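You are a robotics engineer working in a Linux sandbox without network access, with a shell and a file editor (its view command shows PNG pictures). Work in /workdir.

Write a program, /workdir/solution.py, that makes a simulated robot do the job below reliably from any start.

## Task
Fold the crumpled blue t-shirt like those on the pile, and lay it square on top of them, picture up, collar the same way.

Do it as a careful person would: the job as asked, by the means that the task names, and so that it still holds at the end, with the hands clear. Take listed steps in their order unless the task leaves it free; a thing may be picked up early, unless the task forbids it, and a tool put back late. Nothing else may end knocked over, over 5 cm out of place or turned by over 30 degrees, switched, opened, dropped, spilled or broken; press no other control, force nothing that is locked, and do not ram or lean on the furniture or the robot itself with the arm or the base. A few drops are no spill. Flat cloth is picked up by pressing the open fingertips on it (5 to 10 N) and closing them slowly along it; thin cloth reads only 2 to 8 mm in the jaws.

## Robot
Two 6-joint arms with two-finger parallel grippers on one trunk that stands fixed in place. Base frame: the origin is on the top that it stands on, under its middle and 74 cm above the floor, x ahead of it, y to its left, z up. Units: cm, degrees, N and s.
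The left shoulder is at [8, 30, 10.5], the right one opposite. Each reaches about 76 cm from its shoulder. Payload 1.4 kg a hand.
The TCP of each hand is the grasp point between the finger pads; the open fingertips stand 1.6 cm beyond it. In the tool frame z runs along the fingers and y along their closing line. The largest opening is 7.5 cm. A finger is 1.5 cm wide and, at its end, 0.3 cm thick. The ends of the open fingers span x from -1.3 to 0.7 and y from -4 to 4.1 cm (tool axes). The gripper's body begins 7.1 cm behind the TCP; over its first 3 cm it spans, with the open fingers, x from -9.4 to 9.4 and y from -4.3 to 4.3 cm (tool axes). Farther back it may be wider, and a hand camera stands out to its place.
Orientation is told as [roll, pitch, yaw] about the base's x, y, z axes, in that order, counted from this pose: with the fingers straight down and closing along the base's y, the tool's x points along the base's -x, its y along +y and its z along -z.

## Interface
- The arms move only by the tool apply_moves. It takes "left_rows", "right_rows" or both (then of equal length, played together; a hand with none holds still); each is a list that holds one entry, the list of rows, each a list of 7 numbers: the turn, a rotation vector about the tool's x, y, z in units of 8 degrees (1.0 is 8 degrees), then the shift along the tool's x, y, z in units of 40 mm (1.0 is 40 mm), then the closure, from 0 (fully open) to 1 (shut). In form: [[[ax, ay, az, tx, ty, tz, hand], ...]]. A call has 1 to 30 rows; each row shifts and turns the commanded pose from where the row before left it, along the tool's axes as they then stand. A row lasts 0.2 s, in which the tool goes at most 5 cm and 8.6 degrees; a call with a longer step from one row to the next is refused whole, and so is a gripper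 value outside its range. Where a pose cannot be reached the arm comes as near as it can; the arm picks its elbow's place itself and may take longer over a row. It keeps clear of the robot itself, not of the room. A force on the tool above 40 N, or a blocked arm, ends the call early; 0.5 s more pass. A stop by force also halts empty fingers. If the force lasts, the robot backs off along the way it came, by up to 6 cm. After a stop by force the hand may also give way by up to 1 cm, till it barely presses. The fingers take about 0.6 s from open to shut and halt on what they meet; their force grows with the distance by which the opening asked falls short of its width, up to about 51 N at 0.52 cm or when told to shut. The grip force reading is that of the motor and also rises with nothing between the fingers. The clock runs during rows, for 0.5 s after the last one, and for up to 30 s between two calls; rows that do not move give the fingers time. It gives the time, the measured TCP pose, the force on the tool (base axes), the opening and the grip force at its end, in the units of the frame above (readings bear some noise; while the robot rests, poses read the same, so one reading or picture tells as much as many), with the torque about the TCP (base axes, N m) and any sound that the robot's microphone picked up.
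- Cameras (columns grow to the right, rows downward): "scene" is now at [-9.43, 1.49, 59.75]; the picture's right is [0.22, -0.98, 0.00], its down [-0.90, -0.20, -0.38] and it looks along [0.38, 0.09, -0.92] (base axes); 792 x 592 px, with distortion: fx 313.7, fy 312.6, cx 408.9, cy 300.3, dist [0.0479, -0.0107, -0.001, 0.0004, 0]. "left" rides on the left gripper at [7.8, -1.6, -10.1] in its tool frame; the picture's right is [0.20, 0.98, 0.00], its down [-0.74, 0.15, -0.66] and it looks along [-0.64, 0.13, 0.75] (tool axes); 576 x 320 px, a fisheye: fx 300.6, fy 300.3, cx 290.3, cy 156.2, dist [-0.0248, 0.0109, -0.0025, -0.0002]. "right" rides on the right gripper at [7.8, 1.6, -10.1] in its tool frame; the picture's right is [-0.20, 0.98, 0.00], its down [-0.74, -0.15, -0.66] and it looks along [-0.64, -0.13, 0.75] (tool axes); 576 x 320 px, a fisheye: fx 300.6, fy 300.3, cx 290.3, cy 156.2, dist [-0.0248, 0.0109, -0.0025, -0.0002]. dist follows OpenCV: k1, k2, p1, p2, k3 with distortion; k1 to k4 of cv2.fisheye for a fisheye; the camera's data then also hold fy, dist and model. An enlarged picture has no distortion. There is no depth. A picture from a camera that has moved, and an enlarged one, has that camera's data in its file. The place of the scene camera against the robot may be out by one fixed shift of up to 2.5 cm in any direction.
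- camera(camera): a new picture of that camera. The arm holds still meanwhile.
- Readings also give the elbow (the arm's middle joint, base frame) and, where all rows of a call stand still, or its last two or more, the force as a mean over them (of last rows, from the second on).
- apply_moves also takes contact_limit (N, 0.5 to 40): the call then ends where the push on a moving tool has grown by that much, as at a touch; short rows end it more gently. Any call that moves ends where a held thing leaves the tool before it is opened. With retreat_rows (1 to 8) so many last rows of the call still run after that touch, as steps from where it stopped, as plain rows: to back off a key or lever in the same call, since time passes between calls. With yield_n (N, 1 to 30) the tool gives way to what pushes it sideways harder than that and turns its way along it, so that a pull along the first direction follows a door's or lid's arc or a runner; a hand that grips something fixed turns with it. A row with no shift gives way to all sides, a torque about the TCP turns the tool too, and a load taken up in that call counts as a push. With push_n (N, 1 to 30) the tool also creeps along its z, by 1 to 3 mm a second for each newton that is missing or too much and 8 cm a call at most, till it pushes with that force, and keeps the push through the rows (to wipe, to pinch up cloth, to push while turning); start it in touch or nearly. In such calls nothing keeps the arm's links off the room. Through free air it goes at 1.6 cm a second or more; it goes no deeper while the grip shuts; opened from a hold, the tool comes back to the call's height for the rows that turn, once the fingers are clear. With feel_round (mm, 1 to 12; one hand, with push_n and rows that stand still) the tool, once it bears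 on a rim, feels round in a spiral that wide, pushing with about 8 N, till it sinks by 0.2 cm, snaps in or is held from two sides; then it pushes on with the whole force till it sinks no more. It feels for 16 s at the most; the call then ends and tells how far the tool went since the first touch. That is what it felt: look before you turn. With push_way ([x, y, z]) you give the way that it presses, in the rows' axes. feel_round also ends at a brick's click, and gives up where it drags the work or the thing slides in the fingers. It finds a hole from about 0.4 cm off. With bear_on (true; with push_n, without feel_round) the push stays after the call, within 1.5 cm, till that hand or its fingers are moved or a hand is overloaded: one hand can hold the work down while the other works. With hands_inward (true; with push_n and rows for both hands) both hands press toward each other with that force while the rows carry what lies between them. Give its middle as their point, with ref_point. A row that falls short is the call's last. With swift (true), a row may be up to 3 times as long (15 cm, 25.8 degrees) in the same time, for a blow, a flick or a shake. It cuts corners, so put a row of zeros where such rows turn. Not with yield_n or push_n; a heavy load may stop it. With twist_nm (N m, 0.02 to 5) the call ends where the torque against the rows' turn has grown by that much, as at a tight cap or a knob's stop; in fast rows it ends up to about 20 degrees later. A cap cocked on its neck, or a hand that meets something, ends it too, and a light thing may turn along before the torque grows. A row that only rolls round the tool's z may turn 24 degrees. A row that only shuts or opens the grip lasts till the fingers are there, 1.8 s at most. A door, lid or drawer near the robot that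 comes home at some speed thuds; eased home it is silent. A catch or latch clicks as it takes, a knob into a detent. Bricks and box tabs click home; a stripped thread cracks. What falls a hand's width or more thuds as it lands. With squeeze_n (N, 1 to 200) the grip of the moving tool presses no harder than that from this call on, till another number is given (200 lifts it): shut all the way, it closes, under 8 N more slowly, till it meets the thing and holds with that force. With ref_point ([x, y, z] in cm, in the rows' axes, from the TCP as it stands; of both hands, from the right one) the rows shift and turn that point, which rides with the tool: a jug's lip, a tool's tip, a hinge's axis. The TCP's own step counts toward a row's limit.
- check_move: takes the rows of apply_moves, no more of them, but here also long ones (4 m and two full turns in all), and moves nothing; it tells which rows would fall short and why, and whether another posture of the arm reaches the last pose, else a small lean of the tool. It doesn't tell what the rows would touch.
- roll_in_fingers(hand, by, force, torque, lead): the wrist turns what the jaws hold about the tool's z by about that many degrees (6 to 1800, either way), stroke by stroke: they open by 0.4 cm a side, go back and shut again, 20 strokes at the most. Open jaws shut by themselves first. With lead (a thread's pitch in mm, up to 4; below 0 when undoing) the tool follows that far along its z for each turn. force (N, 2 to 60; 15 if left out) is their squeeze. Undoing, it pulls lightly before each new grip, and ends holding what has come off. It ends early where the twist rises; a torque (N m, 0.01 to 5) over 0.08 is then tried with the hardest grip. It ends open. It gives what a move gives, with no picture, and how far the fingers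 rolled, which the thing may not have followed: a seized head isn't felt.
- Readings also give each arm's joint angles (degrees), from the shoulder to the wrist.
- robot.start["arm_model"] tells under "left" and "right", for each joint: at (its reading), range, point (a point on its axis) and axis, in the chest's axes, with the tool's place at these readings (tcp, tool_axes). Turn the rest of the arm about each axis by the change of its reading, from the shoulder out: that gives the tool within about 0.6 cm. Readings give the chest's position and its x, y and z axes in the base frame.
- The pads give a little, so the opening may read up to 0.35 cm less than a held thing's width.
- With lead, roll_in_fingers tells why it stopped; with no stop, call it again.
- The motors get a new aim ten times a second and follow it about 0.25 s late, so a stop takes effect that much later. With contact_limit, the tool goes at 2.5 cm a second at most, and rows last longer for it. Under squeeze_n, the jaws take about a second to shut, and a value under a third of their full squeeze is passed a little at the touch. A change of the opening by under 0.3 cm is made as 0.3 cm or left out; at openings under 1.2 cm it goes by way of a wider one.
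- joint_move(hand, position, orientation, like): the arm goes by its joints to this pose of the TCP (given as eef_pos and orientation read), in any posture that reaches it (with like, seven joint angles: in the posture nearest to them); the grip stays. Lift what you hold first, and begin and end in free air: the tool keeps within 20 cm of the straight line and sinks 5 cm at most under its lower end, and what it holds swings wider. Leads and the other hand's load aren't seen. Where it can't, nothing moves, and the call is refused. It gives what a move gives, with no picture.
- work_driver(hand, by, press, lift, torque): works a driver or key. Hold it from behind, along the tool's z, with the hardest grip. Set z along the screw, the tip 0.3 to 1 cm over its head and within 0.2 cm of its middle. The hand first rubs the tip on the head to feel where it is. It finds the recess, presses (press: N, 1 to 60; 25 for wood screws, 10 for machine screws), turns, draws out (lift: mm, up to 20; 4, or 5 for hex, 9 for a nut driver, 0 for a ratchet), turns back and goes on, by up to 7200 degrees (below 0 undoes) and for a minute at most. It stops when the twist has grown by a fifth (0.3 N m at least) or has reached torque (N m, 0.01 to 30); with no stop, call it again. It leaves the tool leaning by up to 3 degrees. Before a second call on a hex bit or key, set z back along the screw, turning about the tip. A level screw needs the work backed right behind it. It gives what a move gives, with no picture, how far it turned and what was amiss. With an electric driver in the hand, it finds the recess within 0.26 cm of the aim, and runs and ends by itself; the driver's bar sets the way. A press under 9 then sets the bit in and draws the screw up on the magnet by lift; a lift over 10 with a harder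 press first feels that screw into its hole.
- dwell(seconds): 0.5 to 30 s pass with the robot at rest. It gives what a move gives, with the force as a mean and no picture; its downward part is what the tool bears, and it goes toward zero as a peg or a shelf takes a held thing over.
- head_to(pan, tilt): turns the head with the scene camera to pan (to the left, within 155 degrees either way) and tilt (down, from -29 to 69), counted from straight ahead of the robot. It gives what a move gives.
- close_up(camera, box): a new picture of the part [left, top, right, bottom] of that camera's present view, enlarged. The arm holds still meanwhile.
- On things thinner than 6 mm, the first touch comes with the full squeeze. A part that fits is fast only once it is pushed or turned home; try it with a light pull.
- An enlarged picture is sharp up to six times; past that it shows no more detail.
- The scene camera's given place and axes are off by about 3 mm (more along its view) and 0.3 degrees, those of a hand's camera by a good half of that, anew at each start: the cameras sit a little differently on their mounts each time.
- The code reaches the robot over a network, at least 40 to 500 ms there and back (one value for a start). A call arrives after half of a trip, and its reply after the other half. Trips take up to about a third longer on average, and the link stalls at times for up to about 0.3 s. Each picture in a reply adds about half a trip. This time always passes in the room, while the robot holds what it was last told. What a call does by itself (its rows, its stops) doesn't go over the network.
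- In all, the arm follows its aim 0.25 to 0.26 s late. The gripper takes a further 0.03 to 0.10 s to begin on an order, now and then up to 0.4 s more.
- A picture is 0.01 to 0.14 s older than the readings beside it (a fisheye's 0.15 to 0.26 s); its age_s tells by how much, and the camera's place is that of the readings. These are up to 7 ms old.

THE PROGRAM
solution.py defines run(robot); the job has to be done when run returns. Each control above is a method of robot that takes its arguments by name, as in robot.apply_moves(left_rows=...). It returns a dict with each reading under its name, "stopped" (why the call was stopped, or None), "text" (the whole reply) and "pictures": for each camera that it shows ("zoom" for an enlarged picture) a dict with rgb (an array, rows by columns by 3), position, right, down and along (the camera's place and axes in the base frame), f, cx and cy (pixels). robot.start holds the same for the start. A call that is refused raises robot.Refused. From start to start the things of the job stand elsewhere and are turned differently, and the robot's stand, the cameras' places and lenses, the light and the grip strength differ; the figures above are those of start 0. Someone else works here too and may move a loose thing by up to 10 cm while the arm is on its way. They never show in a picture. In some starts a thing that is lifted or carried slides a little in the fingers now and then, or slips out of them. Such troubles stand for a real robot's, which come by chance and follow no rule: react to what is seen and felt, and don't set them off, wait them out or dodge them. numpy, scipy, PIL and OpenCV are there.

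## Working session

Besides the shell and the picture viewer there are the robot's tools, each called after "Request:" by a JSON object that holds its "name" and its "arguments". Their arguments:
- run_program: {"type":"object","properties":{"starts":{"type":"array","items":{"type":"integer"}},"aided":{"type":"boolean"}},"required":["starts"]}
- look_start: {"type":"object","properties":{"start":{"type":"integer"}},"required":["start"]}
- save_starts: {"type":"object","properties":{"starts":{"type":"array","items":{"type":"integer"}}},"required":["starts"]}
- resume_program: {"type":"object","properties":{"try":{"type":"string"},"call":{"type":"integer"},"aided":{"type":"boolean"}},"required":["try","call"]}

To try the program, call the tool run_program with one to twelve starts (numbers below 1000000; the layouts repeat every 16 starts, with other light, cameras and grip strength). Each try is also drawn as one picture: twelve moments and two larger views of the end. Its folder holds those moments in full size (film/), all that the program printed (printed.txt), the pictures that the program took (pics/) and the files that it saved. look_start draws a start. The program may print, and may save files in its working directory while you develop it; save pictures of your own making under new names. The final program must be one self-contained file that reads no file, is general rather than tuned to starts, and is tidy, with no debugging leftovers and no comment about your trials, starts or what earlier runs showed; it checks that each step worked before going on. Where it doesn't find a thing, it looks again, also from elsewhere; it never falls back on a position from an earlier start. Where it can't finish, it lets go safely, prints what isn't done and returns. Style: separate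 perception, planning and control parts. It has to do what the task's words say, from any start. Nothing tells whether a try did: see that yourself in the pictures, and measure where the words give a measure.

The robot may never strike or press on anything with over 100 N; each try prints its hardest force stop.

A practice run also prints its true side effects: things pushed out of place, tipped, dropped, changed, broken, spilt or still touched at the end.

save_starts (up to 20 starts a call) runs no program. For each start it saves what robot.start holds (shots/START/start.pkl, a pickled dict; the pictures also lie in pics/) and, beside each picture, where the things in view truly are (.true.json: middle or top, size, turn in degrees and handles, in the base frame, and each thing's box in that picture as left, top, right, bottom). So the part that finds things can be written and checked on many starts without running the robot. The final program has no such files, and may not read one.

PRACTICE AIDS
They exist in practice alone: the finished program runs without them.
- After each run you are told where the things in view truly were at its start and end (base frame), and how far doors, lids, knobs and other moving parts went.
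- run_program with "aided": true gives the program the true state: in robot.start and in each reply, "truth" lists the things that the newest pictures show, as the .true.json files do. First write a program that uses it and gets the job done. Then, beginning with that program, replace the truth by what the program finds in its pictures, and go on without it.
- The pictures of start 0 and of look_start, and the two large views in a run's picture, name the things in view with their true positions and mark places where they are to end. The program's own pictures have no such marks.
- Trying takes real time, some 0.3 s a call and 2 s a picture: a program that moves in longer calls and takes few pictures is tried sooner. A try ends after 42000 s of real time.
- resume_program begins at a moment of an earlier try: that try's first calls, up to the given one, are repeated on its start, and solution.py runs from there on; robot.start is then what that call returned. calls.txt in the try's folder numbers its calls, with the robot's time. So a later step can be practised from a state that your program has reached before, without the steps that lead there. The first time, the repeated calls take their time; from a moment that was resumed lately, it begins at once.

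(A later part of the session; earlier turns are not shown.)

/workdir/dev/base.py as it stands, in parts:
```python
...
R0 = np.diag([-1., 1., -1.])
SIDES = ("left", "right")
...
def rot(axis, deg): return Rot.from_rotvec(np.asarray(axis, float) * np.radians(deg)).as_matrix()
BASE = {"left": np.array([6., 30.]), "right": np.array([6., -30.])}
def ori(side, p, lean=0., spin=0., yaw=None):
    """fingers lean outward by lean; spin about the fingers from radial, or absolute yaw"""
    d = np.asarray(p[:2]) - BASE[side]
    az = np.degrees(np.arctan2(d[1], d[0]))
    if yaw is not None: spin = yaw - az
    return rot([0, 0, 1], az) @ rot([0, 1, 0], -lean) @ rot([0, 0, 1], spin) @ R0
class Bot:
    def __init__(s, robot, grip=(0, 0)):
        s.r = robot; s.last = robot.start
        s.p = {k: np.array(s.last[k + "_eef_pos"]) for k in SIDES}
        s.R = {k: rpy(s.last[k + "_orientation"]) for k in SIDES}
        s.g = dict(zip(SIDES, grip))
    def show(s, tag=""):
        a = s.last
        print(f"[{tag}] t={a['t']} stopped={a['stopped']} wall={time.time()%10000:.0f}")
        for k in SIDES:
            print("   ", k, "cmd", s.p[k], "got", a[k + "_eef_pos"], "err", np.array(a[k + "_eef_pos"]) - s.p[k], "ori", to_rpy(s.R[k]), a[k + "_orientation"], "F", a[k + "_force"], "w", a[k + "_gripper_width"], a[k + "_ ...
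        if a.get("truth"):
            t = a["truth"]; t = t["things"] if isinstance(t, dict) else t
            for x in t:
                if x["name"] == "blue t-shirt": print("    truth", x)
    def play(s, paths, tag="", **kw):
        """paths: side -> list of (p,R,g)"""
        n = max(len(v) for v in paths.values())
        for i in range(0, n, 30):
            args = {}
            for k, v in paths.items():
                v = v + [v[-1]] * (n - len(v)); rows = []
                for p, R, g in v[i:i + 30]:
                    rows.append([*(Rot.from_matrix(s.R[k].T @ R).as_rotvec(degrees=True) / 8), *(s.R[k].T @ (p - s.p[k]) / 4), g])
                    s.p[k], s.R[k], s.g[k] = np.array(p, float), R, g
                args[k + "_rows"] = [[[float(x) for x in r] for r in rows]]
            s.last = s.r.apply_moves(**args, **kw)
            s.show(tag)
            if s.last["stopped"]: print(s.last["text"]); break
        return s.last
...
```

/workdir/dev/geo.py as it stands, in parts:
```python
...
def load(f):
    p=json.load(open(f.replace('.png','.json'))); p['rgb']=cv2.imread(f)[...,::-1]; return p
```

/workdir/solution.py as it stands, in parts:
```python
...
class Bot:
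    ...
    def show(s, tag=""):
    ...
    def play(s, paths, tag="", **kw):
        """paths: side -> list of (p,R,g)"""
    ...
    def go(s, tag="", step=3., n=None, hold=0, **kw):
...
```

View /workdir/runs/003_start0/film.png

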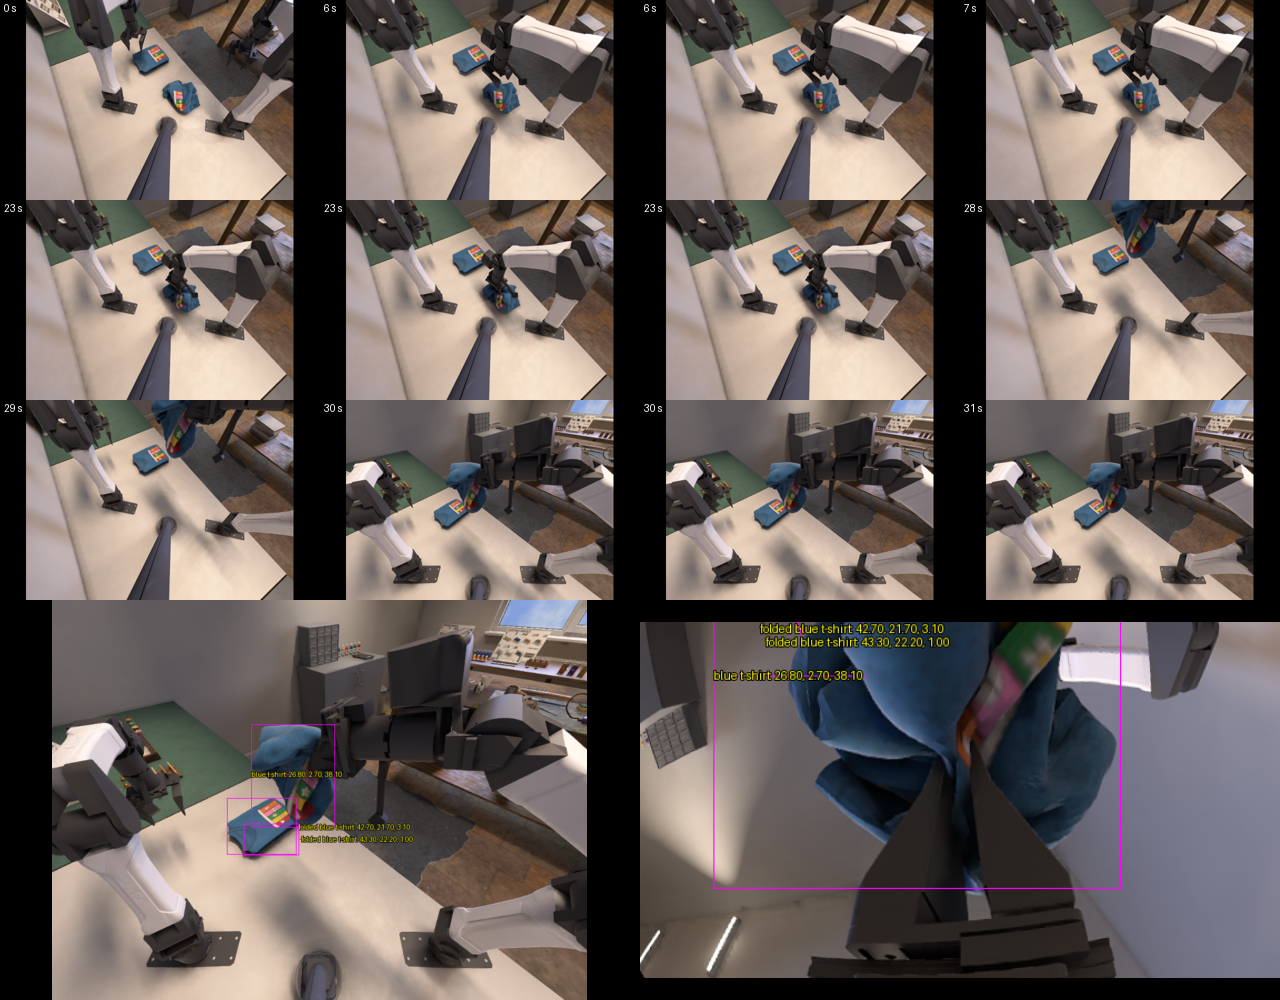

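```bash
cd /workdir/runs/003_start0; cat pics/001_zoom.json; python3 -c "
import cv2,numpy as np
a=[cv2.imread(f'pics/00{i}_zoom.png') for i in (1,2)]
print([x.shape for x in a])
h=max(x.shape[0] for x in a)
cv2.imwrite('../../pics/t.png',np.hstack([cv2.copyMakeBorder(x,0,h-x.shape[0],0,0,0) for x in a]))"
```

```text
{"position": [-9.43, 1.49, 59.75], "right": [0.2214, -0.9752, 0.0], "down": [-0.9001, -0.2043, -0.3848], "along": [0.3753, 0.0852, -0.923], "f": 1364.4, "cx": 175.9, "cy": 370.7, "age_s": 0.032}[(588, 792, 3), (588, 792, 3)]
```

View /workdir/pics/t.png

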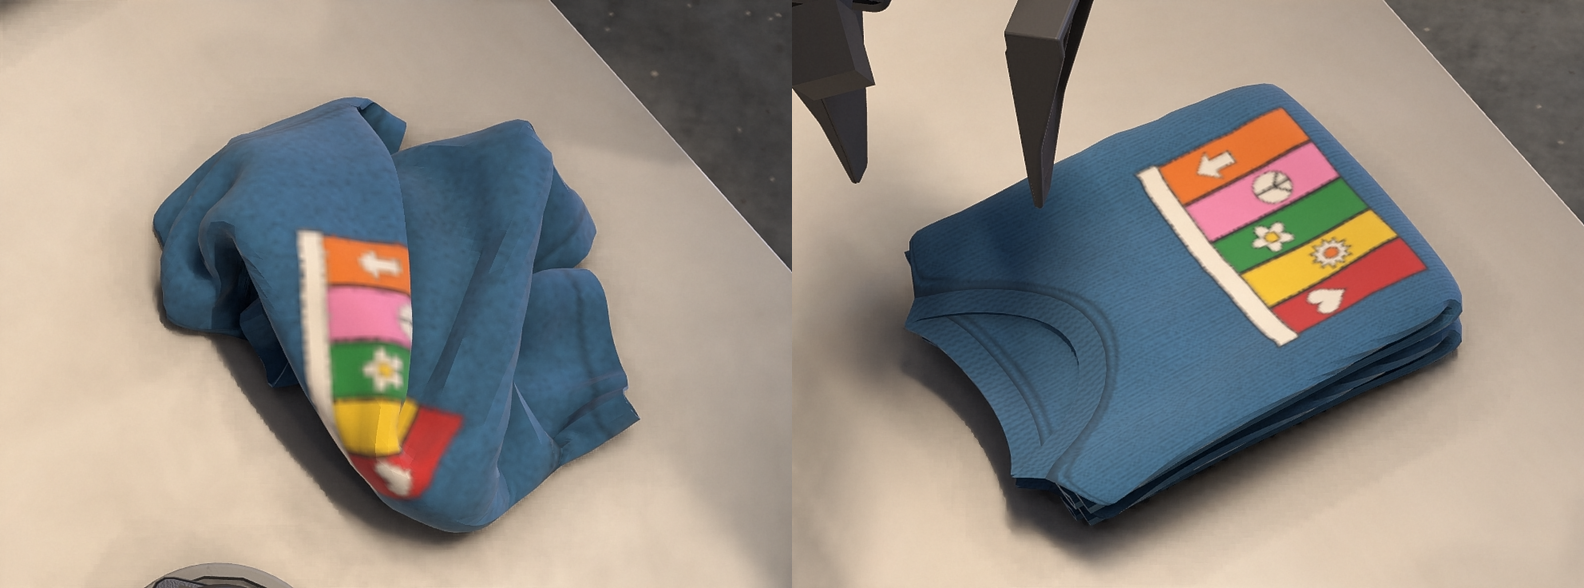

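```bash
cd /workdir/dev; cat > kin.py <<'EOF'
class Kin:
    def __init__(s, start, side):
        m = start["arm_model"][side]; k = [0, 1, 3, 4, 5, 6]; c = np.array(start["chest position"])
        s.at = np.array(m["at"])[k]; s.lim = np.array(m["range"])[k]
        s.pt = np.array(m["point"])[k] + c; s.ax = np.array(m["axis"])[k]; s.ax /= np.linalg.norm(s.ax, axis=1)[:, None]
        s.tcp = np.array(m["tcp"]) + c
        u, _, vt = np.linalg.svd(np.array(m["tool_axes"]).T); s.R = u @ vt
    def fk(s, q):
        R, t = np.eye(3), np.zeros(3); pts, axs = [], []
        for a, p, d in zip(s.ax, s.pt, np.radians(q - s.at)):
            pts.append(R @ p + t); axs.append(R @ a)
            K = np.array([[0, -a[2], a[1]], [a[2], 0, -a[0]], [-a[1], a[0], 0]])
            r = np.eye(3) + np.sin(d) * K + (1 - np.cos(d)) * K @ K
            t = t + R @ (p - r @ p); R = R @ r
        return R @ s.tcp + t, R @ s.R, np.array(pts), np.array(axs)
    def ik(s, p, R, q=None, margin=2., iters=40):
        if q is None:
            q = s.at.copy(); d = np.asarray(p[:2]) - s.pt[0, :2]; q[0] = np.degrees(np.arctan2(d[1], d[0])) * s.ax[0, 2]
        for _ in range(iters):
            pp, RR, pts, axs = s.fk(q)
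            e = np.r_[p - pp, 15 * Rot.from_matrix(R @ RR.T).as_rotvec()]
            if np.linalg.norm(e) < .02: break
            J = np.vstack([np.cross(axs, pp - pts).T, 15 * axs.T])
            dq = np.degrees(J.T @ np.linalg.solve(J @ J.T + 1. * np.eye(6), e))
            q = np.clip(q + dq * min(1, 25 / np.abs(dq).max()), s.lim[:, 0] + margin, s.lim[:, 1] - margin)
        return q, np.linalg.norm(e)
EOF
cat base.py kin.py > lib.py; python3 -c "
from lib import *
import pickle
st=pickle.load(open('../shots/0/start.pkl','rb'))
K=Kin(st,'right')
print(K.fk(np.array([56.5,-15.2,78.8,43.8,90,-.1]))[0])
print('feasible lean range (outward) by radius and height')
rs=[12,16,20,25,30,35,40,45,50,55,60,65,70,75]
print('z\\\\r',' '.join(f'{r:9d}' for r in rs))
for z in [1.6,6,10,15,20,25,30,35,40,45,50,55,60,65,70]:
    row=[]
    for r in rs:
        p=np.array([6+r,-30,z]); ok=[l for l in range(-40,141,5) if K.ik(p,ori('right',p,l),iters=25)[1]<.1]
        row.append(f'{min(ok):4d}..{max(ok):3d}' if ok else '        -')
    print(f'{z:4.0f}',' '.join(row))
"
```

```text
[25.87 -0.02 40.87]
feasible lean range (outward) by radius and height
z\r        12        16        20        25        30        35        40        45        50        55        60        65        70        75
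   2  -40.. 40  -40.. 50  -40.. 50  -35.. 55  -25.. 65  -20.. 75  -10.. 80    0.. 80   10.. 85   20.. 90   30.. 95   45..105   55..130   75..115
   6  -40.. 45  -40.. 55  -30.. 65  -25.. 65  -20.. 70  -10.. 85   -5.. 85    5.. 90   15.. 90   25.. 95   35..100   45..105   60..120   75..120
  10  -25.. 50  -25.. 60  -20.. 70  -15.. 75  -10.. 80   -5.. 90    0.. 90   10.. 95   20.. 95   30..100   40..105   50..110   60..140   80..120
  15    0.. 60   -5.. 65   -5.. 75   -5.. 85    0.. 90    5..100   10..100   15..100   25..100   35..105   45..110   55..115   65..125   80..125
  20   20.. 70   15.. 75   10.. 80   10..100   10..100   15..105   20..105   25..105   30..110   40..110   50..115   60..120   70..135   90..125
  25   35.. 75   30.. 85   25.. 90   20..110   20..115   25..115   25..115   30..115   40..115   50..115   55..120   65..125   80..140   95..125
  30   45.. 90   40.. 95   35..105   35..125   30..125   35..120   35..120   40..120   50..120   55..125   65..125   75..135   85..140  105..125
  35   55..100   50..105   45..135   45..140   45..135   45..130   45..125   50..125   60..130   65..130   75..135   85..140   95..140         -
  40   65..110   60..125   55..140   55..140   55..140   55..135   55..135   60..135   70..135   75..135   80..140   90..140  105..140         -
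  45   75..130   70..140   65..140   65..140   65..140   65..140   70..140   70..140   80..140   85..140   90..140  105..140         -         -
  50   80..140   80..140   75..140   75..140   75..140   75..140   80..140   85..140   90..140   95..140  105..140  115..140         -         -
  55   90..140   90..140   85..140   85..140   85..140   90..140   90..140   95..140  100..140  105..140  115..140         -         -         -
  60  100..140  100..140  100..140   95..140  100..140  100..140  100..140  105..140  110..140  120..140         -         -         -         -
  65  115..140  110..140  110..140  110..140  110..140  110..140  115..140  120..140  125..140         -         -         -         -         -
  70  125..140  125..140  120..140  120..140  120..140  125..140  125..140  135..140         -         -         -         -         -         -
```

```bash
cd /workdir/dev; cat > e2.py <<'EOF'
def shirt(b):
    t=b.last['truth']; t=t['things'] if isinstance(t,dict) else t
    return [x for x in t if x['name']=='blue t-shirt'][0]
def run(robot):
    b = Bot(robot); b.show("start")
    s=shirt(b)
    if s['centre'][0]<22:
        p=[19.5,-12,10]
        b.go("over", right=(p,ori("right",p,0,yaw=120),.45), left=([35,45,16],ori("left",[35,45],5),0),step=4.5)
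        b.go("down", right=([19.5,-12,1.1],None,None), step=2)
        b.go("shut", right=([19.5,-12,0.9],None,1), n=6, hold=1)
        robot.camera(camera="right")
        p=[24,-8,30]
        b.go("lift", right=(p,ori("right",p,50),1), step=3)
        p=[30,0,60]
        b.go("lift", right=(p,ori("right",p,105),1), step=3)
        robot.head_to(pan=0,tilt=35)
        robot.camera(camera="scene")
        robot.close_up(camera="scene", box=[200,50,600,550])
        p=[30,0,60]
        b.go("roll", right=(p,ori("right",p,105,spin=90),1), step=3)
        robot.close_up(camera="scene", box=[200,50,600,550])
    else:
        c=np.array(s['centre']); p=[c[0],c[1]+2,12]
        b.go("over", right=(p,ori("right",p,0,yaw=30),.3), left=([35,45,16],ori("left",[35,45],5),0),step=4.5)
        b.go("down", right=([p[0],p[1],5.5],None,None), step=2)
        b.go("shut", right=([p[0],p[1],5.3],None,1), n=5, hold=1)
        robot.camera(camera="right")
        p=[28,0,45]
        b.go("lift", right=(p,ori("right",p,70),1), step=3)
        robot.head_to(pan=0,tilt=40)
        robot.close_up(camera="scene", box=[200,50,600,550])
        R=b.R['right']; P=np.array(p,float)
        path=[]
        for i in range(3): path+=[(P+[0,0,-10],R,1),(P+[0,0,-10],R,1),(P,R,1),(P,R,1)]
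        b.play({'right':path},'shake',swift=True)
        robot.close_up(camera="scene", box=[200,50,600,550])
EOF
cat lib.py e2.py > ../solution.py
```

```text
(no output)
```

Request:
{"name": "run_program", "arguments": {"starts": [0,1], "aided": true}}

```text
start 0: the program ran to its end; ended at 21 s after 11 calls; force stops 0; side effects: shirt is still touched; picture: runs/004_start0/film.png
truly, at the start (base frame, cm): blue t-shirt middle [20.4, -3.6, 2.4], its own corners (two of the hem, then the upper outer ends) [[18.2, -5.6, 0.1], [20.7, -5.6, 0.1], [23.6, 0.8, 0.1], [22.9, -11.4, 0.7]], the middle of its top edge [17.5, 1.7, 1.0], 23% lying open; folded blue t-shirt middle [42.7, 21.7, 3.1], turned 46.0 degrees; folded blue t-shirt middle [43.3, 22.2, 1.0], turned 44.0 degrees
truly, at the end (base frame, cm): blue t-shirt middle [30.2, 2.0, 36.6], its own corners (two of the hem, then the upper outer ends) [[25.0, -4.1, 31.3], [39.4, -0.5, 16.1], [27.1, 1.1, 16.3], [33.7, 1.2, 58.9]], the middle of its top edge [27.4, 8.0, 38.4], 12% lying open; folded blue t-shirt middle [42.7, 21.7, 3.1], turned 46.0 degrees; folded blue t-shirt middle [43.3, 22.2, 1.0], turned 44.0 degrees
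: [20.5, -3.7, 2.2], 'corners': [[22.0, 8.1, 0.2], [10.3, -9.7, 1.5], [26.6, -13.3, 0.2], [30.7, -0.5, 1.2]], 'top_z': 6.8, 'own_corners': [[18.2, -5.6, 0.1], [20.7, -5.6, 0.1], [23.6, 0.8, 0.1], [22.3, -12.6, 0.5]], 'lies_open': 0.22, 'neck': [17.5, 1.7, 1.0]}
[lift] t=12.2 stopped=None wall=6987
    left cmd [35. 45. 16.] got [35.16, 44.95, 15.69] err [ 0.16 -0.05 -0.31] ori [-0.   -5.   27.35] [0.3, -4.8, 27.2] F [-0.8, 0.3, -0.2] w 7.49 0.1 q [-27.0, 18.4, 0.0, 75.2, 81.6, 90.4, 0.2]
    right cmd [24. -8. 30.] got [23.88, -7.87, 29.25] err [-0.12  0.13 -0.75] ori [ -0.   -50.    50.71] [0.0, -48.8, 51.6] F [0.2, -1.3, -2.5] w 0.32 51.2 q [50.8, -22.4, 0.0, 93.9, 59.7, 89.4, -0.5]
    truth {'name': 'blue t-shirt', 'centre': [24.1, -2.4, 10.4], 'corners': [[21.8, 8.0, 0.2], [16.5, -2.9, 4.8], [28.4, -12.9, 0.2], [29.9, 2.4, 1.2]], 'top_z': 30.4, 'own_corners': [[21.1, -9.2, 3.0], [20.7, -5.7, 0.2], [23.6, 0.8, 0.1], [24.6, -7.8, 24.9]], 'lies_open': 0.15, 'neck': [19.4, -5.5, 8.8]}
[lift] t=15.1 stopped=None wall=7010
    left cmd [35. 45. 16.] got [35.17, 44.98, 15.73] err [ 0.17 -0.02 -0.27] ori [-0.   -5.   27.35] [0.3, -4.8, 27.3] F [-0.7, -1.1, -0.9] w 7.49 0.0 q [-27.0, 18.3, 0.0, 75.2, 81.6, 90.4, 0.2]
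    right cmd [30.  0. 60.] got [29.98, -0.11, 59.12] err [-0.02 -0.11 -0.88] ori [-180.    -75.   -128.66] [-179.3, -76.8, -129.1] F [-2.0, -0.5, -4.3] w 0.32 50.4 q [51.0, -4.2, 0.0, 51.3, 29.7, 89.4, 0.0]
    truth {'name': 'blue t-shirt', 'centre': [30.4, 3.2, 39.0], 'corners': [[22.8, 0.2, 22.4], [24.7, -5.1, 18.6], [38.4, 3.4, 46.0], [33.2, 12.6, 34.2]], 'top_z': 61.6, 'own_corners': [[33.2, 12.6, 34.2], [24.5, -4.0, 18.4], [31.6, 6.9, 19.3], [32.5, 1.9, 57.3]], 'lies_open': 0.11, 'neck': [36.3, 1.9, 41.4]}
[roll] t=20.7 stopped=None wall=7055
    left cmd [35. 45. 16.] got [35.17, 45.0, 15.75] err [ 0.17  0.   -0.25] ori [-0.   -5.   27.35] [0.3, -4.9, 27.3] F [-0.5, -0.9, -0.7] w 7.49 0.0 q [-27.1, 18.3, 0.0, 75.1, 81.6, 90.3, 0.2]
    right cmd [30.  0. 60.] got [30.26, 0.44, 59.3] err [ 0.26  0.44 -0.7 ] ori [-105.      0.    141.34] [-103.5, -0.5, 141.5] F [-0.5, -1.2, -1.0] w 0.32 51.3 q [62.4, -9.8, 0.0, 70.6, 15.5, 100.7, -92.0]
    truth {'name': 'blue t-shirt', 'centre': [30.3, 3.1, 36.7], 'corners': [[27.2, 9.8, 43.2], [25.2, -4.5, 31.1], [34.5, -2.0, 26.8], [37.8, 9.1, 16.4]], 'top_z': 60.7, 'own_corners': [[27.2, -5.1, 31.0], [37.3, 8.2, 16.2], [28.7, 1.2, 16.4], [33.7, 1.2, 58.8]], 'lies_open': 0.11, 'neck': [26.1, 7.2, 38.5]}

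start 1: the program ran to its end; ended at 15 s after 9 calls; force stops 0; side effects: shirt is still touched; picture: runs/004_start1/film.png
truly, at the start (base frame, cm): blue t-shirt middle [26.2, -1.0, 2.4], its own corners (two of the hem, then the upper outer ends) [[25.0, -3.8, 0.1], [27.2, -2.8, 0.1], [27.3, 4.3, 0.1], [31.7, -7.2, 0.7]], the middle of its top edge [21.3, 2.6, 1.0], 24% lying open; folded blue t-shirt middle [46.2, 25.2, 3.1], turned 46.0 degrees; folded blue t-shirt middle [46.9, 25.7, 1.0], turned 44.0 degrees
truly, at the end (base frame, cm): blue t-shirt middle [28.6, 0.3, 29.8], its own corners (two of the hem, then the upper outer ends) [[27.2, -2.4, 10.2], [33.5, 2.4, 20.9], [33.7, -2.4, 34.6], [25.3, -5.2, 12.6]], the middle of its top edge [30.9, 6.6, 29.7], 11% lying open; folded blue t-shirt middle [46.2, 25.2, 3.1], turned 46.0 degrees; folded blue t-shirt middle [46.9, 25.7, 1.0], turned 44.0 degrees
'name': 'blue t-shirt', 'centre': [26.2, -1.0, 2.2], 'corners': [[22.8, 10.2, 0.2], [18.3, -10.3, 2.8], [27.9, -13.9, 1.2], [34.2, 6.0, 1.1]], 'top_z': 5.9, 'own_corners': [[25.0, -3.8, 0.1], [27.2, -2.8, 0.1], [27.3, 4.3, 0.1], [31.7, -7.2, 0.7]], 'lies_open': 0.24, 'neck': [21.1, 2.5, 0.9]}
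[shut] t=6.8 stopped=None wall=6940
    left cmd [35. 45. 16.] got [35.12, 45.04, 15.63] err [ 0.12  0.04 -0.37] ori [ 0.   -5.   27.35] [0.2, -4.7, 27.5] F [-0.2, -1.1, -1.5] w 7.52 0.0 q [-27.2, 18.5, 0.0, 75.3, 81.6, 90.2, 0.2]
    right cmd [26.2  1.   5.3] got [26.33, 1.15, 5.66] err [0.13 0.15 0.36] ori [ 0.  0. 30.] [0.5, -0.7, 30.1] F [0.2, 0.6, 1.3] w 0.36 42.8 q [54.1, 31.6, 0.0, 79.6, 68.0, 89.8, 24.0]
    truth {'name': 'blue t-shirt', 'centre': [26.3, -1.2, 2.1], 'corners': [[23.0, 10.2, 0.3], [18.2, -10.2, 1.6], [27.9, -13.9, 1.2], [34.4, 5.7, 1.1]], 'top_z': 6.1, 'own_corners': [[25.0, -3.9, 0.1], [27.2, -2.8, 0.1], [27.3, 4.3, 0.1], [31.7, -7.2, 0.7]], 'lies_open': 0.23, 'neck': [21.1, 2.4, 0.9]}
[lift] t=10.3 stopped=None wall=6966
    left cmd [35. 45. 16.] got [35.12, 45.05, 15.65] err [ 0.12  0.05 -0.35] ori [ 0.   -5.   27.35] [0.2, -4.7, 27.5] F [0.4, -1.0, -0.5] w 7.52 0.0 q [-27.3, 18.5, 0.0, 75.2, 81.6, 90.2, 0.2]
    right cmd [28.  0. 45.] got [28.25, 0.24, 43.66] err [ 0.25  0.24 -1.34] ori [ -0.   -70.    53.75] [1.4, -67.6, 51.9] F [-0.2, 0.3, -3.1] w 0.36 41.9 q [53.7, -0.8, 0.0, 52.2, 61.1, 90.2, 0.7]
    truth {'name': 'blue t-shirt', 'centre': [29.0, 2.0, 28.7], 'corners': [[27.9, 10.7, 34.5], [23.1, -0.2, 16.9], [30.7, -5.4, 40.1], [35.9, 6.7, 20.1]], 'top_z': 45.9, 'own_corners': [[27.8, 1.0, 8.9], [35.3, 4.8, 20.2], [34.2, -1.3, 33.5], [25.0, -2.0, 11.3]], 'lies_open': 0.11, 'neck': [31.0, 7.2, 28.6]}
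[shake] t=15.1 stopped=None wall=6996
    left cmd [35. 45. 16.] got [35.12, 45.09, 15.68] err [ 0.12  0.09 -0.32] ori [ 0.   -5.   27.35] [0.2, -4.8, 27.5] F [-0.8, -1.8, -1.1] w 7.52 0.2 q [-27.3, 18.4, 0.0, 75.2, 81.6, 90.2, 0.2]
    right cmd [28.  0. 45.] got [27.96, -0.61, 44.7] err [-0.04 -0.61 -0.3 ] ori [ -0.   -70.    53.75] [1.7, -69.7, 51.7] F [-0.3, -0.5, -2.8] w 0.36 42.2 q [53.0, -2.8, 0.0, 53.0, 60.1, 89.5, 0.4]
    truth {'name': 'blue t-shirt', 'centre': [28.9, 0.6, 29.8], 'corners': [[22.4, 4.4, 23.2], [28.2, -6.4, 14.9], [35.2, 2.1, 27.4], [28.4, 10.3, 36.1]], 'top_z': 47.1, 'own_corners': [[29.4, -1.6, 10.2], [33.9, 1.8, 21.0], [33.4, -2.4, 34.5], [25.2, -3.7, 12.5]], 'lies_open': 0.11, 'neck': [31.4, 6.7, 29.7]}
```

```bash
cd /workdir/runs; ls; for d in $(ls -d * | tail -2); do echo $d; grep -v "left cmd" $d/printed.txt | cut -c1-300; done
```

```text
002_start1
003_start0
004_start0
004_start1
004_start0
[start] t=0.0 stopped=None wall=6905
    right cmd [ 39.67 -29.48  11.91] got [39.67, -29.48, 11.91] err [0. 0. 0.] ori [0.5 2.  0.1] [0.5, 2.0, 0.1] F [-0.8, 0.4, 0.1] w 7.49 0.0 q [0.6, 26.3, 0.0, 73.7, 81.9, 89.4, 0.5]
    truth {'name': 'blue t-shirt', 'centre': [20.4, -3.6, 2.4], 'corners': [[22.0, 8.1, 0.2], [9.4, -8.8, 2.7], [16.7, -16.0, 1.2], [30.7, -0.5, 1.2]], 'top_z': 6.8, 'own_corners': [[18.2, -5.6, 0.1], [20.7, -5.6, 0.1], [23.6, 0.8, 0.1], [22.9, -11.4, 0.7]], 'lies_open': 0.23, 'neck': [17.5, 1.7, 1.
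[over] t=3.7 stopped=None wall=6907
    right cmd [ 19.5 -12.   10. ] got [19.47, -11.89, 9.9] err [-0.03  0.11 -0.1 ] ori [  0.   0. 120.] [0.4, -0.4, 119.4] F [1.9, 1.0, 1.3] w 4.1 0.0 q [62.4, -5.1, 0.0, 115.3, 69.9, 89.5, -57.0]
    truth {'name': 'blue t-shirt', 'centre': [20.4, -3.6, 2.4], 'corners': [[22.0, 8.1, 0.2], [9.4, -8.8, 2.7], [16.7, -16.0, 1.2], [30.7, -0.5, 1.2]], 'top_z': 6.8, 'own_corners': [[18.2, -5.6, 0.1], [20.7, -5.6, 0.1], [23.6, 0.8, 0.1], [22.9, -11.4, 0.7]], 'lies_open': 0.23, 'neck': [17.5, 1.7, 1.
[down] t=5.4 stopped=None wall=6916
    right cmd [ 19.5 -12.    1.1] got [19.59, -11.77, 1.98] err [0.09 0.23 0.88] ori [  0.   0. 120.] [-0.5, -0.8, 119.3] F [-1.2, 0.3, 8.4] w 4.1 0.1 q [62.3, -0.6, 0.0, 129.8, 50.0, 89.6, -57.0]
    truth {'name': 'blue t-shirt', 'centre': [20.4, -3.7, 2.2], 'corners': [[22.0, 8.1, 0.2], [9.4, -8.7, 1.4], [16.7, -16.1, 0.9], [30.7, -0.5, 1.1]], 'top_z': 6.8, 'own_corners': [[18.2, -5.6, 0.1], [20.7, -5.6, 0.1], [23.6, 0.8, 0.1], [23.0, -11.5, 0.7]], 'lies_open': 0.23, 'neck': [17.5, 1.7, 1.
[shut] t=8.8 stopped=None wall=6952
    right cmd [ 19.5 -12.    0.9] got [19.92, -11.61, 1.99] err [0.42 0.39 1.09] ori [  0.   0. 120.] [-1.5, -0.2, 119.9] F [0.3, -0.1, 8.4] w 0.35 51.4 q [62.6, -0.4, 0.0, 129.8, 49.3, 90.6, -57.3]
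    truth {'name': 'blue t-shirt', 'centre': [20.5, -3.7, 2.2], 'corners': [[22.0, 8.1, 0.2], [10.3, -9.7, 1.5], [26.6, -13.3, 0.2], [30.7, -0.5, 1.2]], 'top_z': 6.8, 'own_corners': [[18.2, -5.6, 0.1], [20.7, -5.6, 0.1], [23.6, 0.8, 0.1], [22.3, -12.6, 0.5]], 'lies_open': 0.22, 'neck': [17.5, 1.7, 1
[lift] t=12.2 stopped=None wall=6987
    right cmd [24. -8. 30.] got [23.88, -7.87, 29.25] err [-0.12  0.13 -0.75] ori [ -0.   -50.    50.71] [0.0, -48.8, 51.6] F [0.2, -1.3, -2.5] w 0.32 51.2 q [50.8, -22.4, 0.0, 93.9, 59.7, 89.4, -0.5]
    truth {'name': 'blue t-shirt', 'centre': [24.1, -2.4, 10.4], 'corners': [[21.8, 8.0, 0.2], [16.5, -2.9, 4.8], [28.4, -12.9, 0.2], [29.9, 2.4, 1.2]], 'top_z': 30.4, 'own_corners': [[21.1, -9.2, 3.0], [20.7, -5.7, 0.2], [23.6, 0.8, 0.1], [24.6, -7.8, 24.9]], 'lies_open': 0.15, 'neck': [19.4, -5.5,
[lift] t=15.1 stopped=None wall=7010
    right cmd [30.  0. 60.] got [29.98, -0.11, 59.12] err [-0.02 -0.11 -0.88] ori [-180.    -75.   -128.66] [-179.3, -76.8, -129.1] F [-2.0, -0.5, -4.3] w 0.32 50.4 q [51.0, -4.2, 0.0, 51.3, 29.7, 89.4, 0.0]
    truth {'name': 'blue t-shirt', 'centre': [30.4, 3.2, 39.0], 'corners': [[22.8, 0.2, 22.4], [24.7, -5.1, 18.6], [38.4, 3.4, 46.0], [33.2, 12.6, 34.2]], 'top_z': 61.6, 'own_corners': [[33.2, 12.6, 34.2], [24.5, -4.0, 18.4], [31.6, 6.9, 19.3], [32.5, 1.9, 57.3]], 'lies_open': 0.11, 'neck': [36.3, 1
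[roll] t=20.7 stopped=None wall=7055
    right cmd [30.  0. 60.] got [30.26, 0.44, 59.3] err [ 0.26  0.44 -0.7 ] ori [-105.      0.    141.34] [-103.5, -0.5, 141.5] F [-0.5, -1.2, -1.0] w 0.32 51.3 q [62.4, -9.8, 0.0, 70.6, 15.5, 100.7, -92.0]
    truth {'name': 'blue t-shirt', 'centre': [30.3, 3.1, 36.7], 'corners': [[27.2, 9.8, 43.2], [25.2, -4.5, 31.1], [34.5, -2.0, 26.8], [37.8, 9.1, 16.4]], 'top_z': 60.7, 'own_corners': [[27.2, -5.1, 31.0], [37.3, 8.2, 16.2], [28.7, 1.2, 16.4], [33.7, 1.2, 58.8]], 'lies_open': 0.11, 'neck': [26.1, 7.
004_start1
[start] t=0.0 stopped=None wall=6905
    right cmd [ 39.69 -29.54  11.9 ] got [39.69, -29.54, 11.9] err [0. 0. 0.] ori [ 0.4  2.  -0.1] [0.4, 2.0, -0.1] F [-0.3, 0.1, 0.5] w 7.52 0.1 q [0.5, 26.4, 0.0, 73.7, 81.9, 89.6, 0.6]
    truth {'name': 'blue t-shirt', 'centre': [26.2, -1.0, 2.4], 'corners': [[22.8, 10.2, 0.2], [18.3, -10.3, 2.7], [27.9, -13.8, 1.2], [34.2, 6.0, 1.2]], 'top_z': 6.8, 'own_corners': [[25.0, -3.8, 0.1], [27.2, -2.8, 0.1], [27.3, 4.3, 0.1], [31.7, -7.2, 0.7]], 'lies_open': 0.24, 'neck': [21.3, 2.6, 1
[over] t=2.7 stopped=None wall=6906
    right cmd [26.2  1.  12. ] got [26.21, 0.95, 12.25] err [ 0.01 -0.05  0.25] ori [ 0.  0. 30.] [0.6, -0.6, 30.3] F [-1.7, -3.1, -0.9] w 5.2 0.1 q [54.0, 31.0, 0.0, 65.6, 82.7, 89.7, 23.7]
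    truth {'name': 'blue t-shirt', 'centre': [26.2, -1.0, 2.4], 'corners': [[22.8, 10.2, 0.2], [18.3, -10.3, 2.7], [27.9, -13.8, 1.2], [34.2, 6.0, 1.2]], 'top_z': 6.8, 'own_corners': [[25.0, -3.8, 0.1], [27.2, -2.8, 0.1], [27.3, 4.3, 0.1], [31.7, -7.2, 0.7]], 'lies_open': 0.24, 'neck': [21.3, 2.6, 1
[down] t=4.1 stopped=None wall=6912
    right cmd [26.2  1.   5.5] got [26.25, 1.2, 6.14] err [0.05 0.2  0.64] ori [ 0.  0. 30.] [0.7, -0.8, 30.2] F [1.1, 2.1, 0.9] w 5.2 0.1 q [54.1, 31.2, 0.0, 79.1, 68.7, 89.7, 24.0]
    truth {'name': 'blue t-shirt', 'centre': [26.2, -1.0, 2.2], 'corners': [[22.8, 10.2, 0.2], [18.3, -10.3, 2.8], [27.9, -13.9, 1.2], [34.2, 6.0, 1.1]], 'top_z': 5.9, 'own_corners': [[25.0, -3.8, 0.1], [27.2, -2.8, 0.1], [27.3, 4.3, 0.1], [31.7, -7.2, 0.7]], 'lies_open': 0.24, 'neck': [21.1, 2.5, 0
[shut] t=6.8 stopped=None wall=6940
    right cmd [26.2  1.   5.3] got [26.33, 1.15, 5.66] err [0.13 0.15 0.36] ori [ 0.  0. 30.] [0.5, -0.7, 30.1] F [0.2, 0.6, 1.3] w 0.36 42.8 q [54.1, 31.6, 0.0, 79.6, 68.0, 89.8, 24.0]
    truth {'name': 'blue t-shirt', 'centre': [26.3, -1.2, 2.1], 'corners': [[23.0, 10.2, 0.3], [18.2, -10.2, 1.6], [27.9, -13.9, 1.2], [34.4, 5.7, 1.1]], 'top_z': 6.1, 'own_corners': [[25.0, -3.9, 0.1], [27.2, -2.8, 0.1], [27.3, 4.3, 0.1], [31.7, -7.2, 0.7]], 'lies_open': 0.23, 'neck': [21.1, 2.4, 0
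[lift] t=10.3 stopped=None wall=6966
    right cmd [28.  0. 45.] got [28.25, 0.24, 43.66] err [ 0.25  0.24 -1.34] ori [ -0.   -70.    53.75] [1.4, -67.6, 51.9] F [-0.2, 0.3, -3.1] w 0.36 41.9 q [53.7, -0.8, 0.0, 52.2, 61.1, 90.2, 0.7]
    truth {'name': 'blue t-shirt', 'centre': [29.0, 2.0, 28.7], 'corners': [[27.9, 10.7, 34.5], [23.1, -0.2, 16.9], [30.7, -5.4, 40.1], [35.9, 6.7, 20.1]], 'top_z': 45.9, 'own_corners': [[27.8, 1.0, 8.9], [35.3, 4.8, 20.2], [34.2, -1.3, 33.5], [25.0, -2.0, 11.3]], 'lies_open': 0.11, 'neck': [31.0, 7
[shake] t=15.1 stopped=None wall=6996
    right cmd [28.  0. 45.] got [27.96, -0.61, 44.7] err [-0.04 -0.61 -0.3 ] ori [ -0.   -70.    53.75] [1.7, -69.7, 51.7] F [-0.3, -0.5, -2.8] w 0.36 42.2 q [53.0, -2.8, 0.0, 53.0, 60.1, 89.5, 0.4]
    truth {'name': 'blue t-shirt', 'centre': [28.9, 0.6, 29.8], 'corners': [[22.4, 4.4, 23.2], [28.2, -6.4, 14.9], [35.2, 2.1, 27.4], [28.4, 10.3, 36.1]], 'top_z': 47.1, 'own_corners': [[29.4, -1.6, 10.2], [33.9, 1.8, 21.0], [33.4, -2.4, 34.5], [25.2, -3.7, 12.5]], 'lies_open': 0.11, 'neck': [31.4, 
```

```bash
cd /workdir; cat > dev/mont.py <<'EOF'
import sys,cv2,numpy as np,glob
def mont(files,cols=3,w=520,out='/workdir/pics/t.png'):
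    ims=[]
    for f in files:
        im=cv2.imread(f) if isinstance(f,str) else f
        h=int(im.shape[0]*w/im.shape[1]); im=cv2.resize(im,(w,h),interpolation=cv2.INTER_AREA)
        if isinstance(f,str): cv2.putText(im,'/'.join(f.split('/')[-3:]).replace('/pics','').replace('.png',''),(3,14),0,.45,(0,255,255),1)
        ims.append(im)
    rows=[]
    for i in range(0,len(ims),cols):
        r=ims[i:i+cols]; h=max(x.shape[0] for x in r)
        r=[cv2.copyMakeBorder(x,0,h-x.shape[0],0,0,0) for x in r]+[np.zeros((h,w,3),np.uint8)]*(cols-len(r))
        rows.append(np.hstack(r))
    cv2.imwrite(out,np.vstack(rows))
if __name__=='__main__':
    mont(sys.argv[3:],int(sys.argv[1]),int(sys.argv[2]))
EOF
python3 dev/mont.py 3 520 runs/004_start0/pics/*zoom.png runs/004_start0/pics/00[1-9]_right.png runs/004_start1/pics/*zoom.png runs/004_start1/pics/00[1-9]_right.png
```

```text
(no output)
```

View /workdir/pics/t.png

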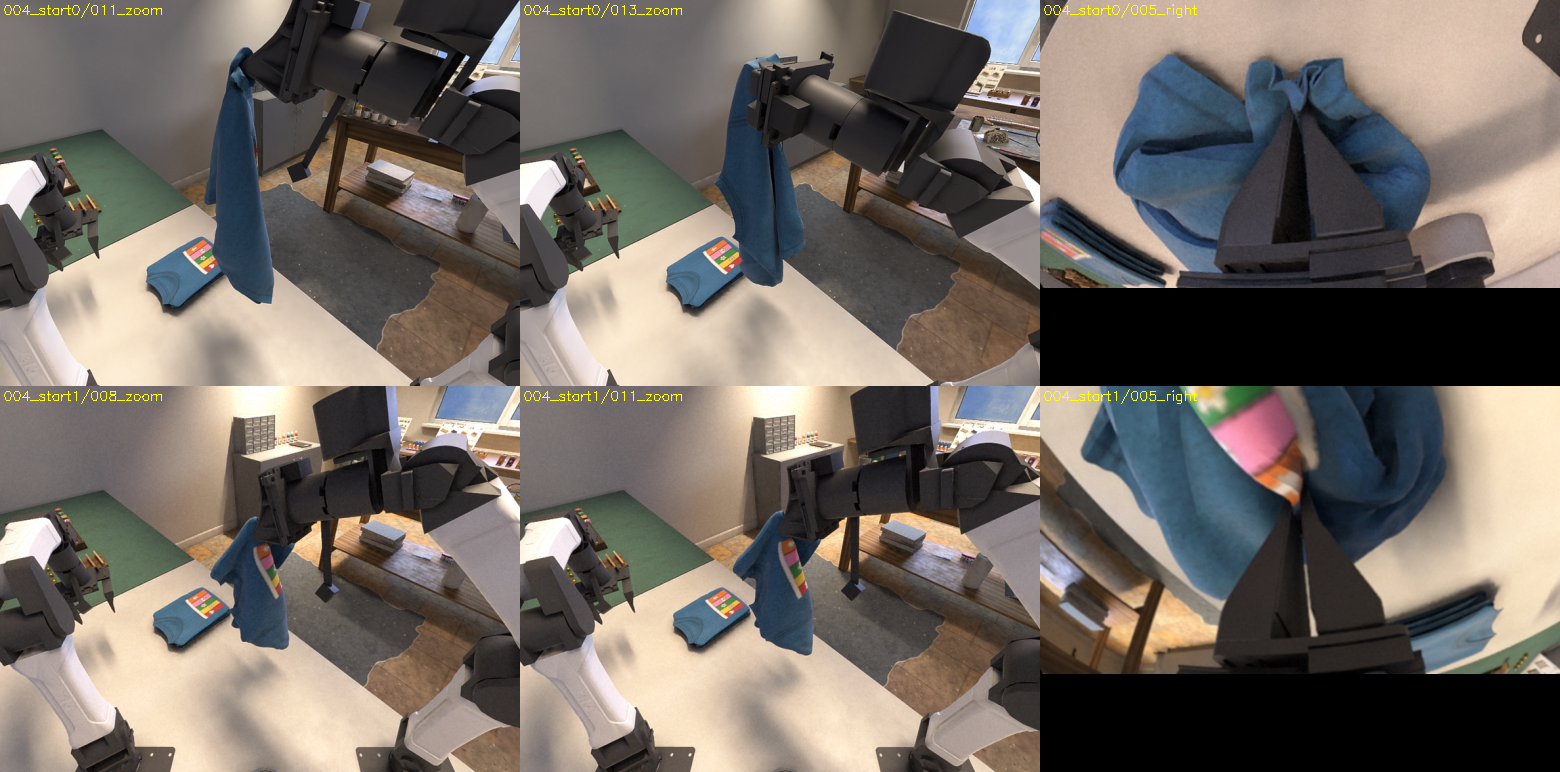

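```bash
cd /workdir/dev; python3 - <<'EOF'
import re
s=open('base.py').read()
a=s.index('    def show'); b=s.index('    def play')
s=s[:a]+'''    def show(s, tag=""):
        a = s.last
        L = f"[{tag}] t={a['t']} w={time.time()-T0:.0f} " + (f"STOP {a['stopped']} " if a['stopped'] else "")
        for k in SIDES:
            L += f"| {k[0]} {np.array(a[k + '_eef_pos']).round(1)} e{(np.array(a[k + '_eef_pos']) - s.p[k]).round(1)} Fz{a[k + '_force'][2]} w{a[k + '_gripper_width']} "
        if a.get("truth"):
            x = shirt(s)
            L += f"\\n      H{x['own_corners'][:2]} S{x['own_corners'][2:]} N{x['neck']} open {x['lies_open']} top {x['top_z']}".replace(", ", ",")
        log(L)
'''+s[b:]
s=s.replace('class Bot:','''T0 = time.time()
def log(*a):
    with open("log.txt", "a") as f: print(*a, file=f)
def shirt(b):
    t = b.last['truth']; t = t['things'] if isinstance(t, dict) else t
    x = [x for x in t if x['name'] == 'blue t-shirt']
    if x: b.sh = x[0]
    return b.sh
_R = [12,16,20,25,30,35,40,45,50,55,60,65,70,75]; _Z = [1.6,6,10,15,20,25,30,35,40,45,50,55,60,65]
_L = np.array([[-40,-40,-40,-35,-25,-20,-10,0,10,20,30,45,55,75],[-40,-40,-30,-25,-20,-10,-5,5,15,25,35,45,60,75],[-25,-25,-20,-15,-10,-5,0,10,20,30,40,50,60,80],[0,-5,-5,-5,0,5,10,15,25,35,45,55,65,80],[20,15,10,10,10,15,20,25,30,40,50,60,70,90],[35,30,25,20,20,25,25,30,40,50,55,65,80,95],[45,40,35,35,30,35,35,40,50,55,65,75,85,105],[55,50,45,45,45,45,45,50,60,65,75,85,95,110],[65,60,55,55,55,55,55,60,70,75,80,90,105,115],[75,70,65,65,65,65,70,70,80,85,90,105,115,120],[80,80,75,75,75,75,80,85,90,95,105,115,120,125],[90,90,85,85,85,90,90,95,100,105,115,120,125,130],[100,100,100,95,100,100,100,105,110,120,125,130,130,130],[115,110,110,110,110,110,115,120,125,130,130,130,130,130]], float)
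def minlean(side, p):
    r = np.linalg.norm(np.asarray(p[:2]) - BASE[side])
    return max(0., np.interp(p[2], _Z, [np.interp(r, _R, row) for row in _L]) + 3)
def azim(side, p):
    d = np.asarray(p[:2]) - BASE[side]; return np.degrees(np.arctan2(d[1], d[0]))
def wrap(a, m=360): return (a + m / 2) % m - m / 2
class Bot:''').replace('print(s.last["text"]); break','log(s.last["text"]); break')
s+='''    def route(s, tag="", speed=15., hold=0, ease=True, **kw):
        """side=[(x,y,z,yaw,grip),...] way points; lean is chosen"""
        ways = {k: kw.pop(k) for k in SIDES if k in kw}; W = {}
        for k, w in ways.items():
            az = azim(k, s.p[k]); Z = s.R[k][:, 2]
            lean0 = np.degrees(np.arctan2(Z[:2] @ [np.cos(np.radians(az)), np.sin(np.radians(az))], -Z[2]))
            M = rot([0, 1, 0], lean0) @ rot([0, 0, 1], -az) @ s.R[k] @ R0
            rows = [np.r_[s.p[k], az + np.degrees(np.arctan2(M[1, 0], M[0, 0])), s.g[k], lean0 - minlean(k, s.p[k])]]
            for x in w:
                x = list(x) + [None] * (5 - len(x)); x = x + [0.] * (6 - len(x))
                rows.append(np.array([o if v is None else v for v, o in zip(x, rows[-1])], float))
            W[k] = np.array(rows)
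        m = len(next(iter(W.values()))); f = np.linspace(0, m - 1, 60 * m); D = {}; cost = np.zeros(len(f) - 1)
        for k, w in W.items():
            X = np.stack([np.interp(f, np.arange(m), w[:, j]) for j in range(6)], 1)
            Rs = Rot.from_matrix([ori(k, x[:3], minlean(k, x[:3]) + x[5], yaw=x[3]) for x in X])
            D[k] = X
            cost = np.maximum.reduce([cost, np.linalg.norm(np.diff(X[:, :3], axis=0), axis=1) / (speed * .2), np.degrees((Rs[:-1].inv() * Rs[1:]).magnitude()) / 7., np.abs(np.diff(X[:, 4])) / .3])
        c = np.r_[0, np.cumsum(cost + 1e-9)]
        n = max(1, int(np.ceil(c[-1]))); v = np.ones(n)
        if ease and n > 2: v = np.r_[.3, .7, np.ones(n - 2), .7, .3]
        u = np.interp(np.cumsum(v) / v.sum() * c[-1], c, f); paths = {}
        for k, X in D.items():
            Y = np.stack([np.interp(u, f, X[:, j]) for j in range(6)], 1)
            paths[k] = [(x[:3], ori(k, x[:3], minlean(k, x[:3]) + x[5], yaw=x[3]), float(np.clip(x[4], 0, 1))) for x in Y]
            paths[k] += [paths[k][-1]] * hold
        return s.play(paths, tag, **kw)
    def pinch(s, pts, width=3.5, z=0.9, high=8):
        """pts: side -> (x, y, yaw)"""
        g = 1 - width / 7.5
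        s.route("over", speed=22, **{k: [(x, y, high, a, g), (x, y, 3.5, a, g)] for k, (x, y, a) in pts.items()})
        s.play({k: [(np.array([x, y, zz]), s.R[k], gg) for zz, gg in [(2.3, g), (1.5, g), (z + .2, g), (z + .15, g)] + [(z + .1 - .025 * i, g + (1 - g) * (i + 1) / 5) for i in range(5)] + [(z - .05, 1)]] for k, (x, y, a) in pts.items()}, "pinch")
'''
open('base.py','w').write(s)
EOF
cat base.py kin.py > lib.py
cat > e3.py <<'EOF'
def snap(b): b.r.close_up(camera="scene", box=[150,100,650,480])
def yawfor(side,p,a):
    az=azim(side,p); return az+wrap(a-az,180)
def run(robot):
    b = Bot(robot); b.show("start")
    robot.head_to(pan=0,tilt=58)
    s=shirt(b); S=np.array(s['own_corners'][3][:2]); c=np.array(s['centre'][:2])
    d=(S-c)/np.linalg.norm(S-c); a=np.degrees(np.arctan2(d[1],d[0]))
    p=S+rot([0,0,1],a+72.2)[:2,:2]@[-3.2,-1.0]
    b.route("park",speed=22,left=[(25,45,16,40,0)],right=[(p[0],p[1],12,yawfor('right',p,a+12),.5)])
    b.pinch({'right':(p[0],p[1],yawfor('right',p,a+12))})
    b.route("lift",right=[(p[0],p[1],15),(24,8,40,60),(24,18,51,60)],speed=18,hold=3)
    robot.camera(camera='scene')
    b.route("lay",right=[(24,18,45,60),(22,-16,8,60),(22,-20,3.5,60)],speed=18)
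    snap(b)
    s=shirt(b); far=b.last['right_eef_pos'][0]
    wide=b.r.start['head pan, tilt'][0]
    k=2 if (wide<-25 or wide>10) else int(np.argmax([q[1] for q in s['own_corners'][:2]]))
    Q=np.array(s['own_corners'][k][:2]); log('target',k,Q)
    d=b.p['right'][:2]-Q; d/=np.linalg.norm(d); q=Q+2.5*d
    b.pinch({'left':(q[0],q[1],yawfor('left',q,90))},high=12)
    snap(b)
    y=20
    b.route("raise",left=[(q[0],q[1],10,None),(35,y-2,42,0),(45,y,42,0)],right=[(22,-18,10,None),(35,-y+2,42,0),(45,-y,42,0)],speed=18,hold=2)
    robot.camera(camera='scene')
    b.route("lay",left=[(48,y,30,0),(26,y,6,0),(18,y,3,0)],right=[(48,-y,30,0),(26,-y,6,0),(18,-y,3,0)],speed=15)
    b.route("open",left=[(18,y+.3,3,0,.4),(20,y+6,14,0,.4),(22,45,16,30)],right=[(18,-y-.3,3,0,.4),(20,-y-6,14,0,.4),(22,-45,16,-30)],speed=20)
    snap(b)
    robot.dwell(seconds=5); b.show('dwell')
EOF
cat lib.py e3.py > ../solution.py
```

```text
(no output)
```

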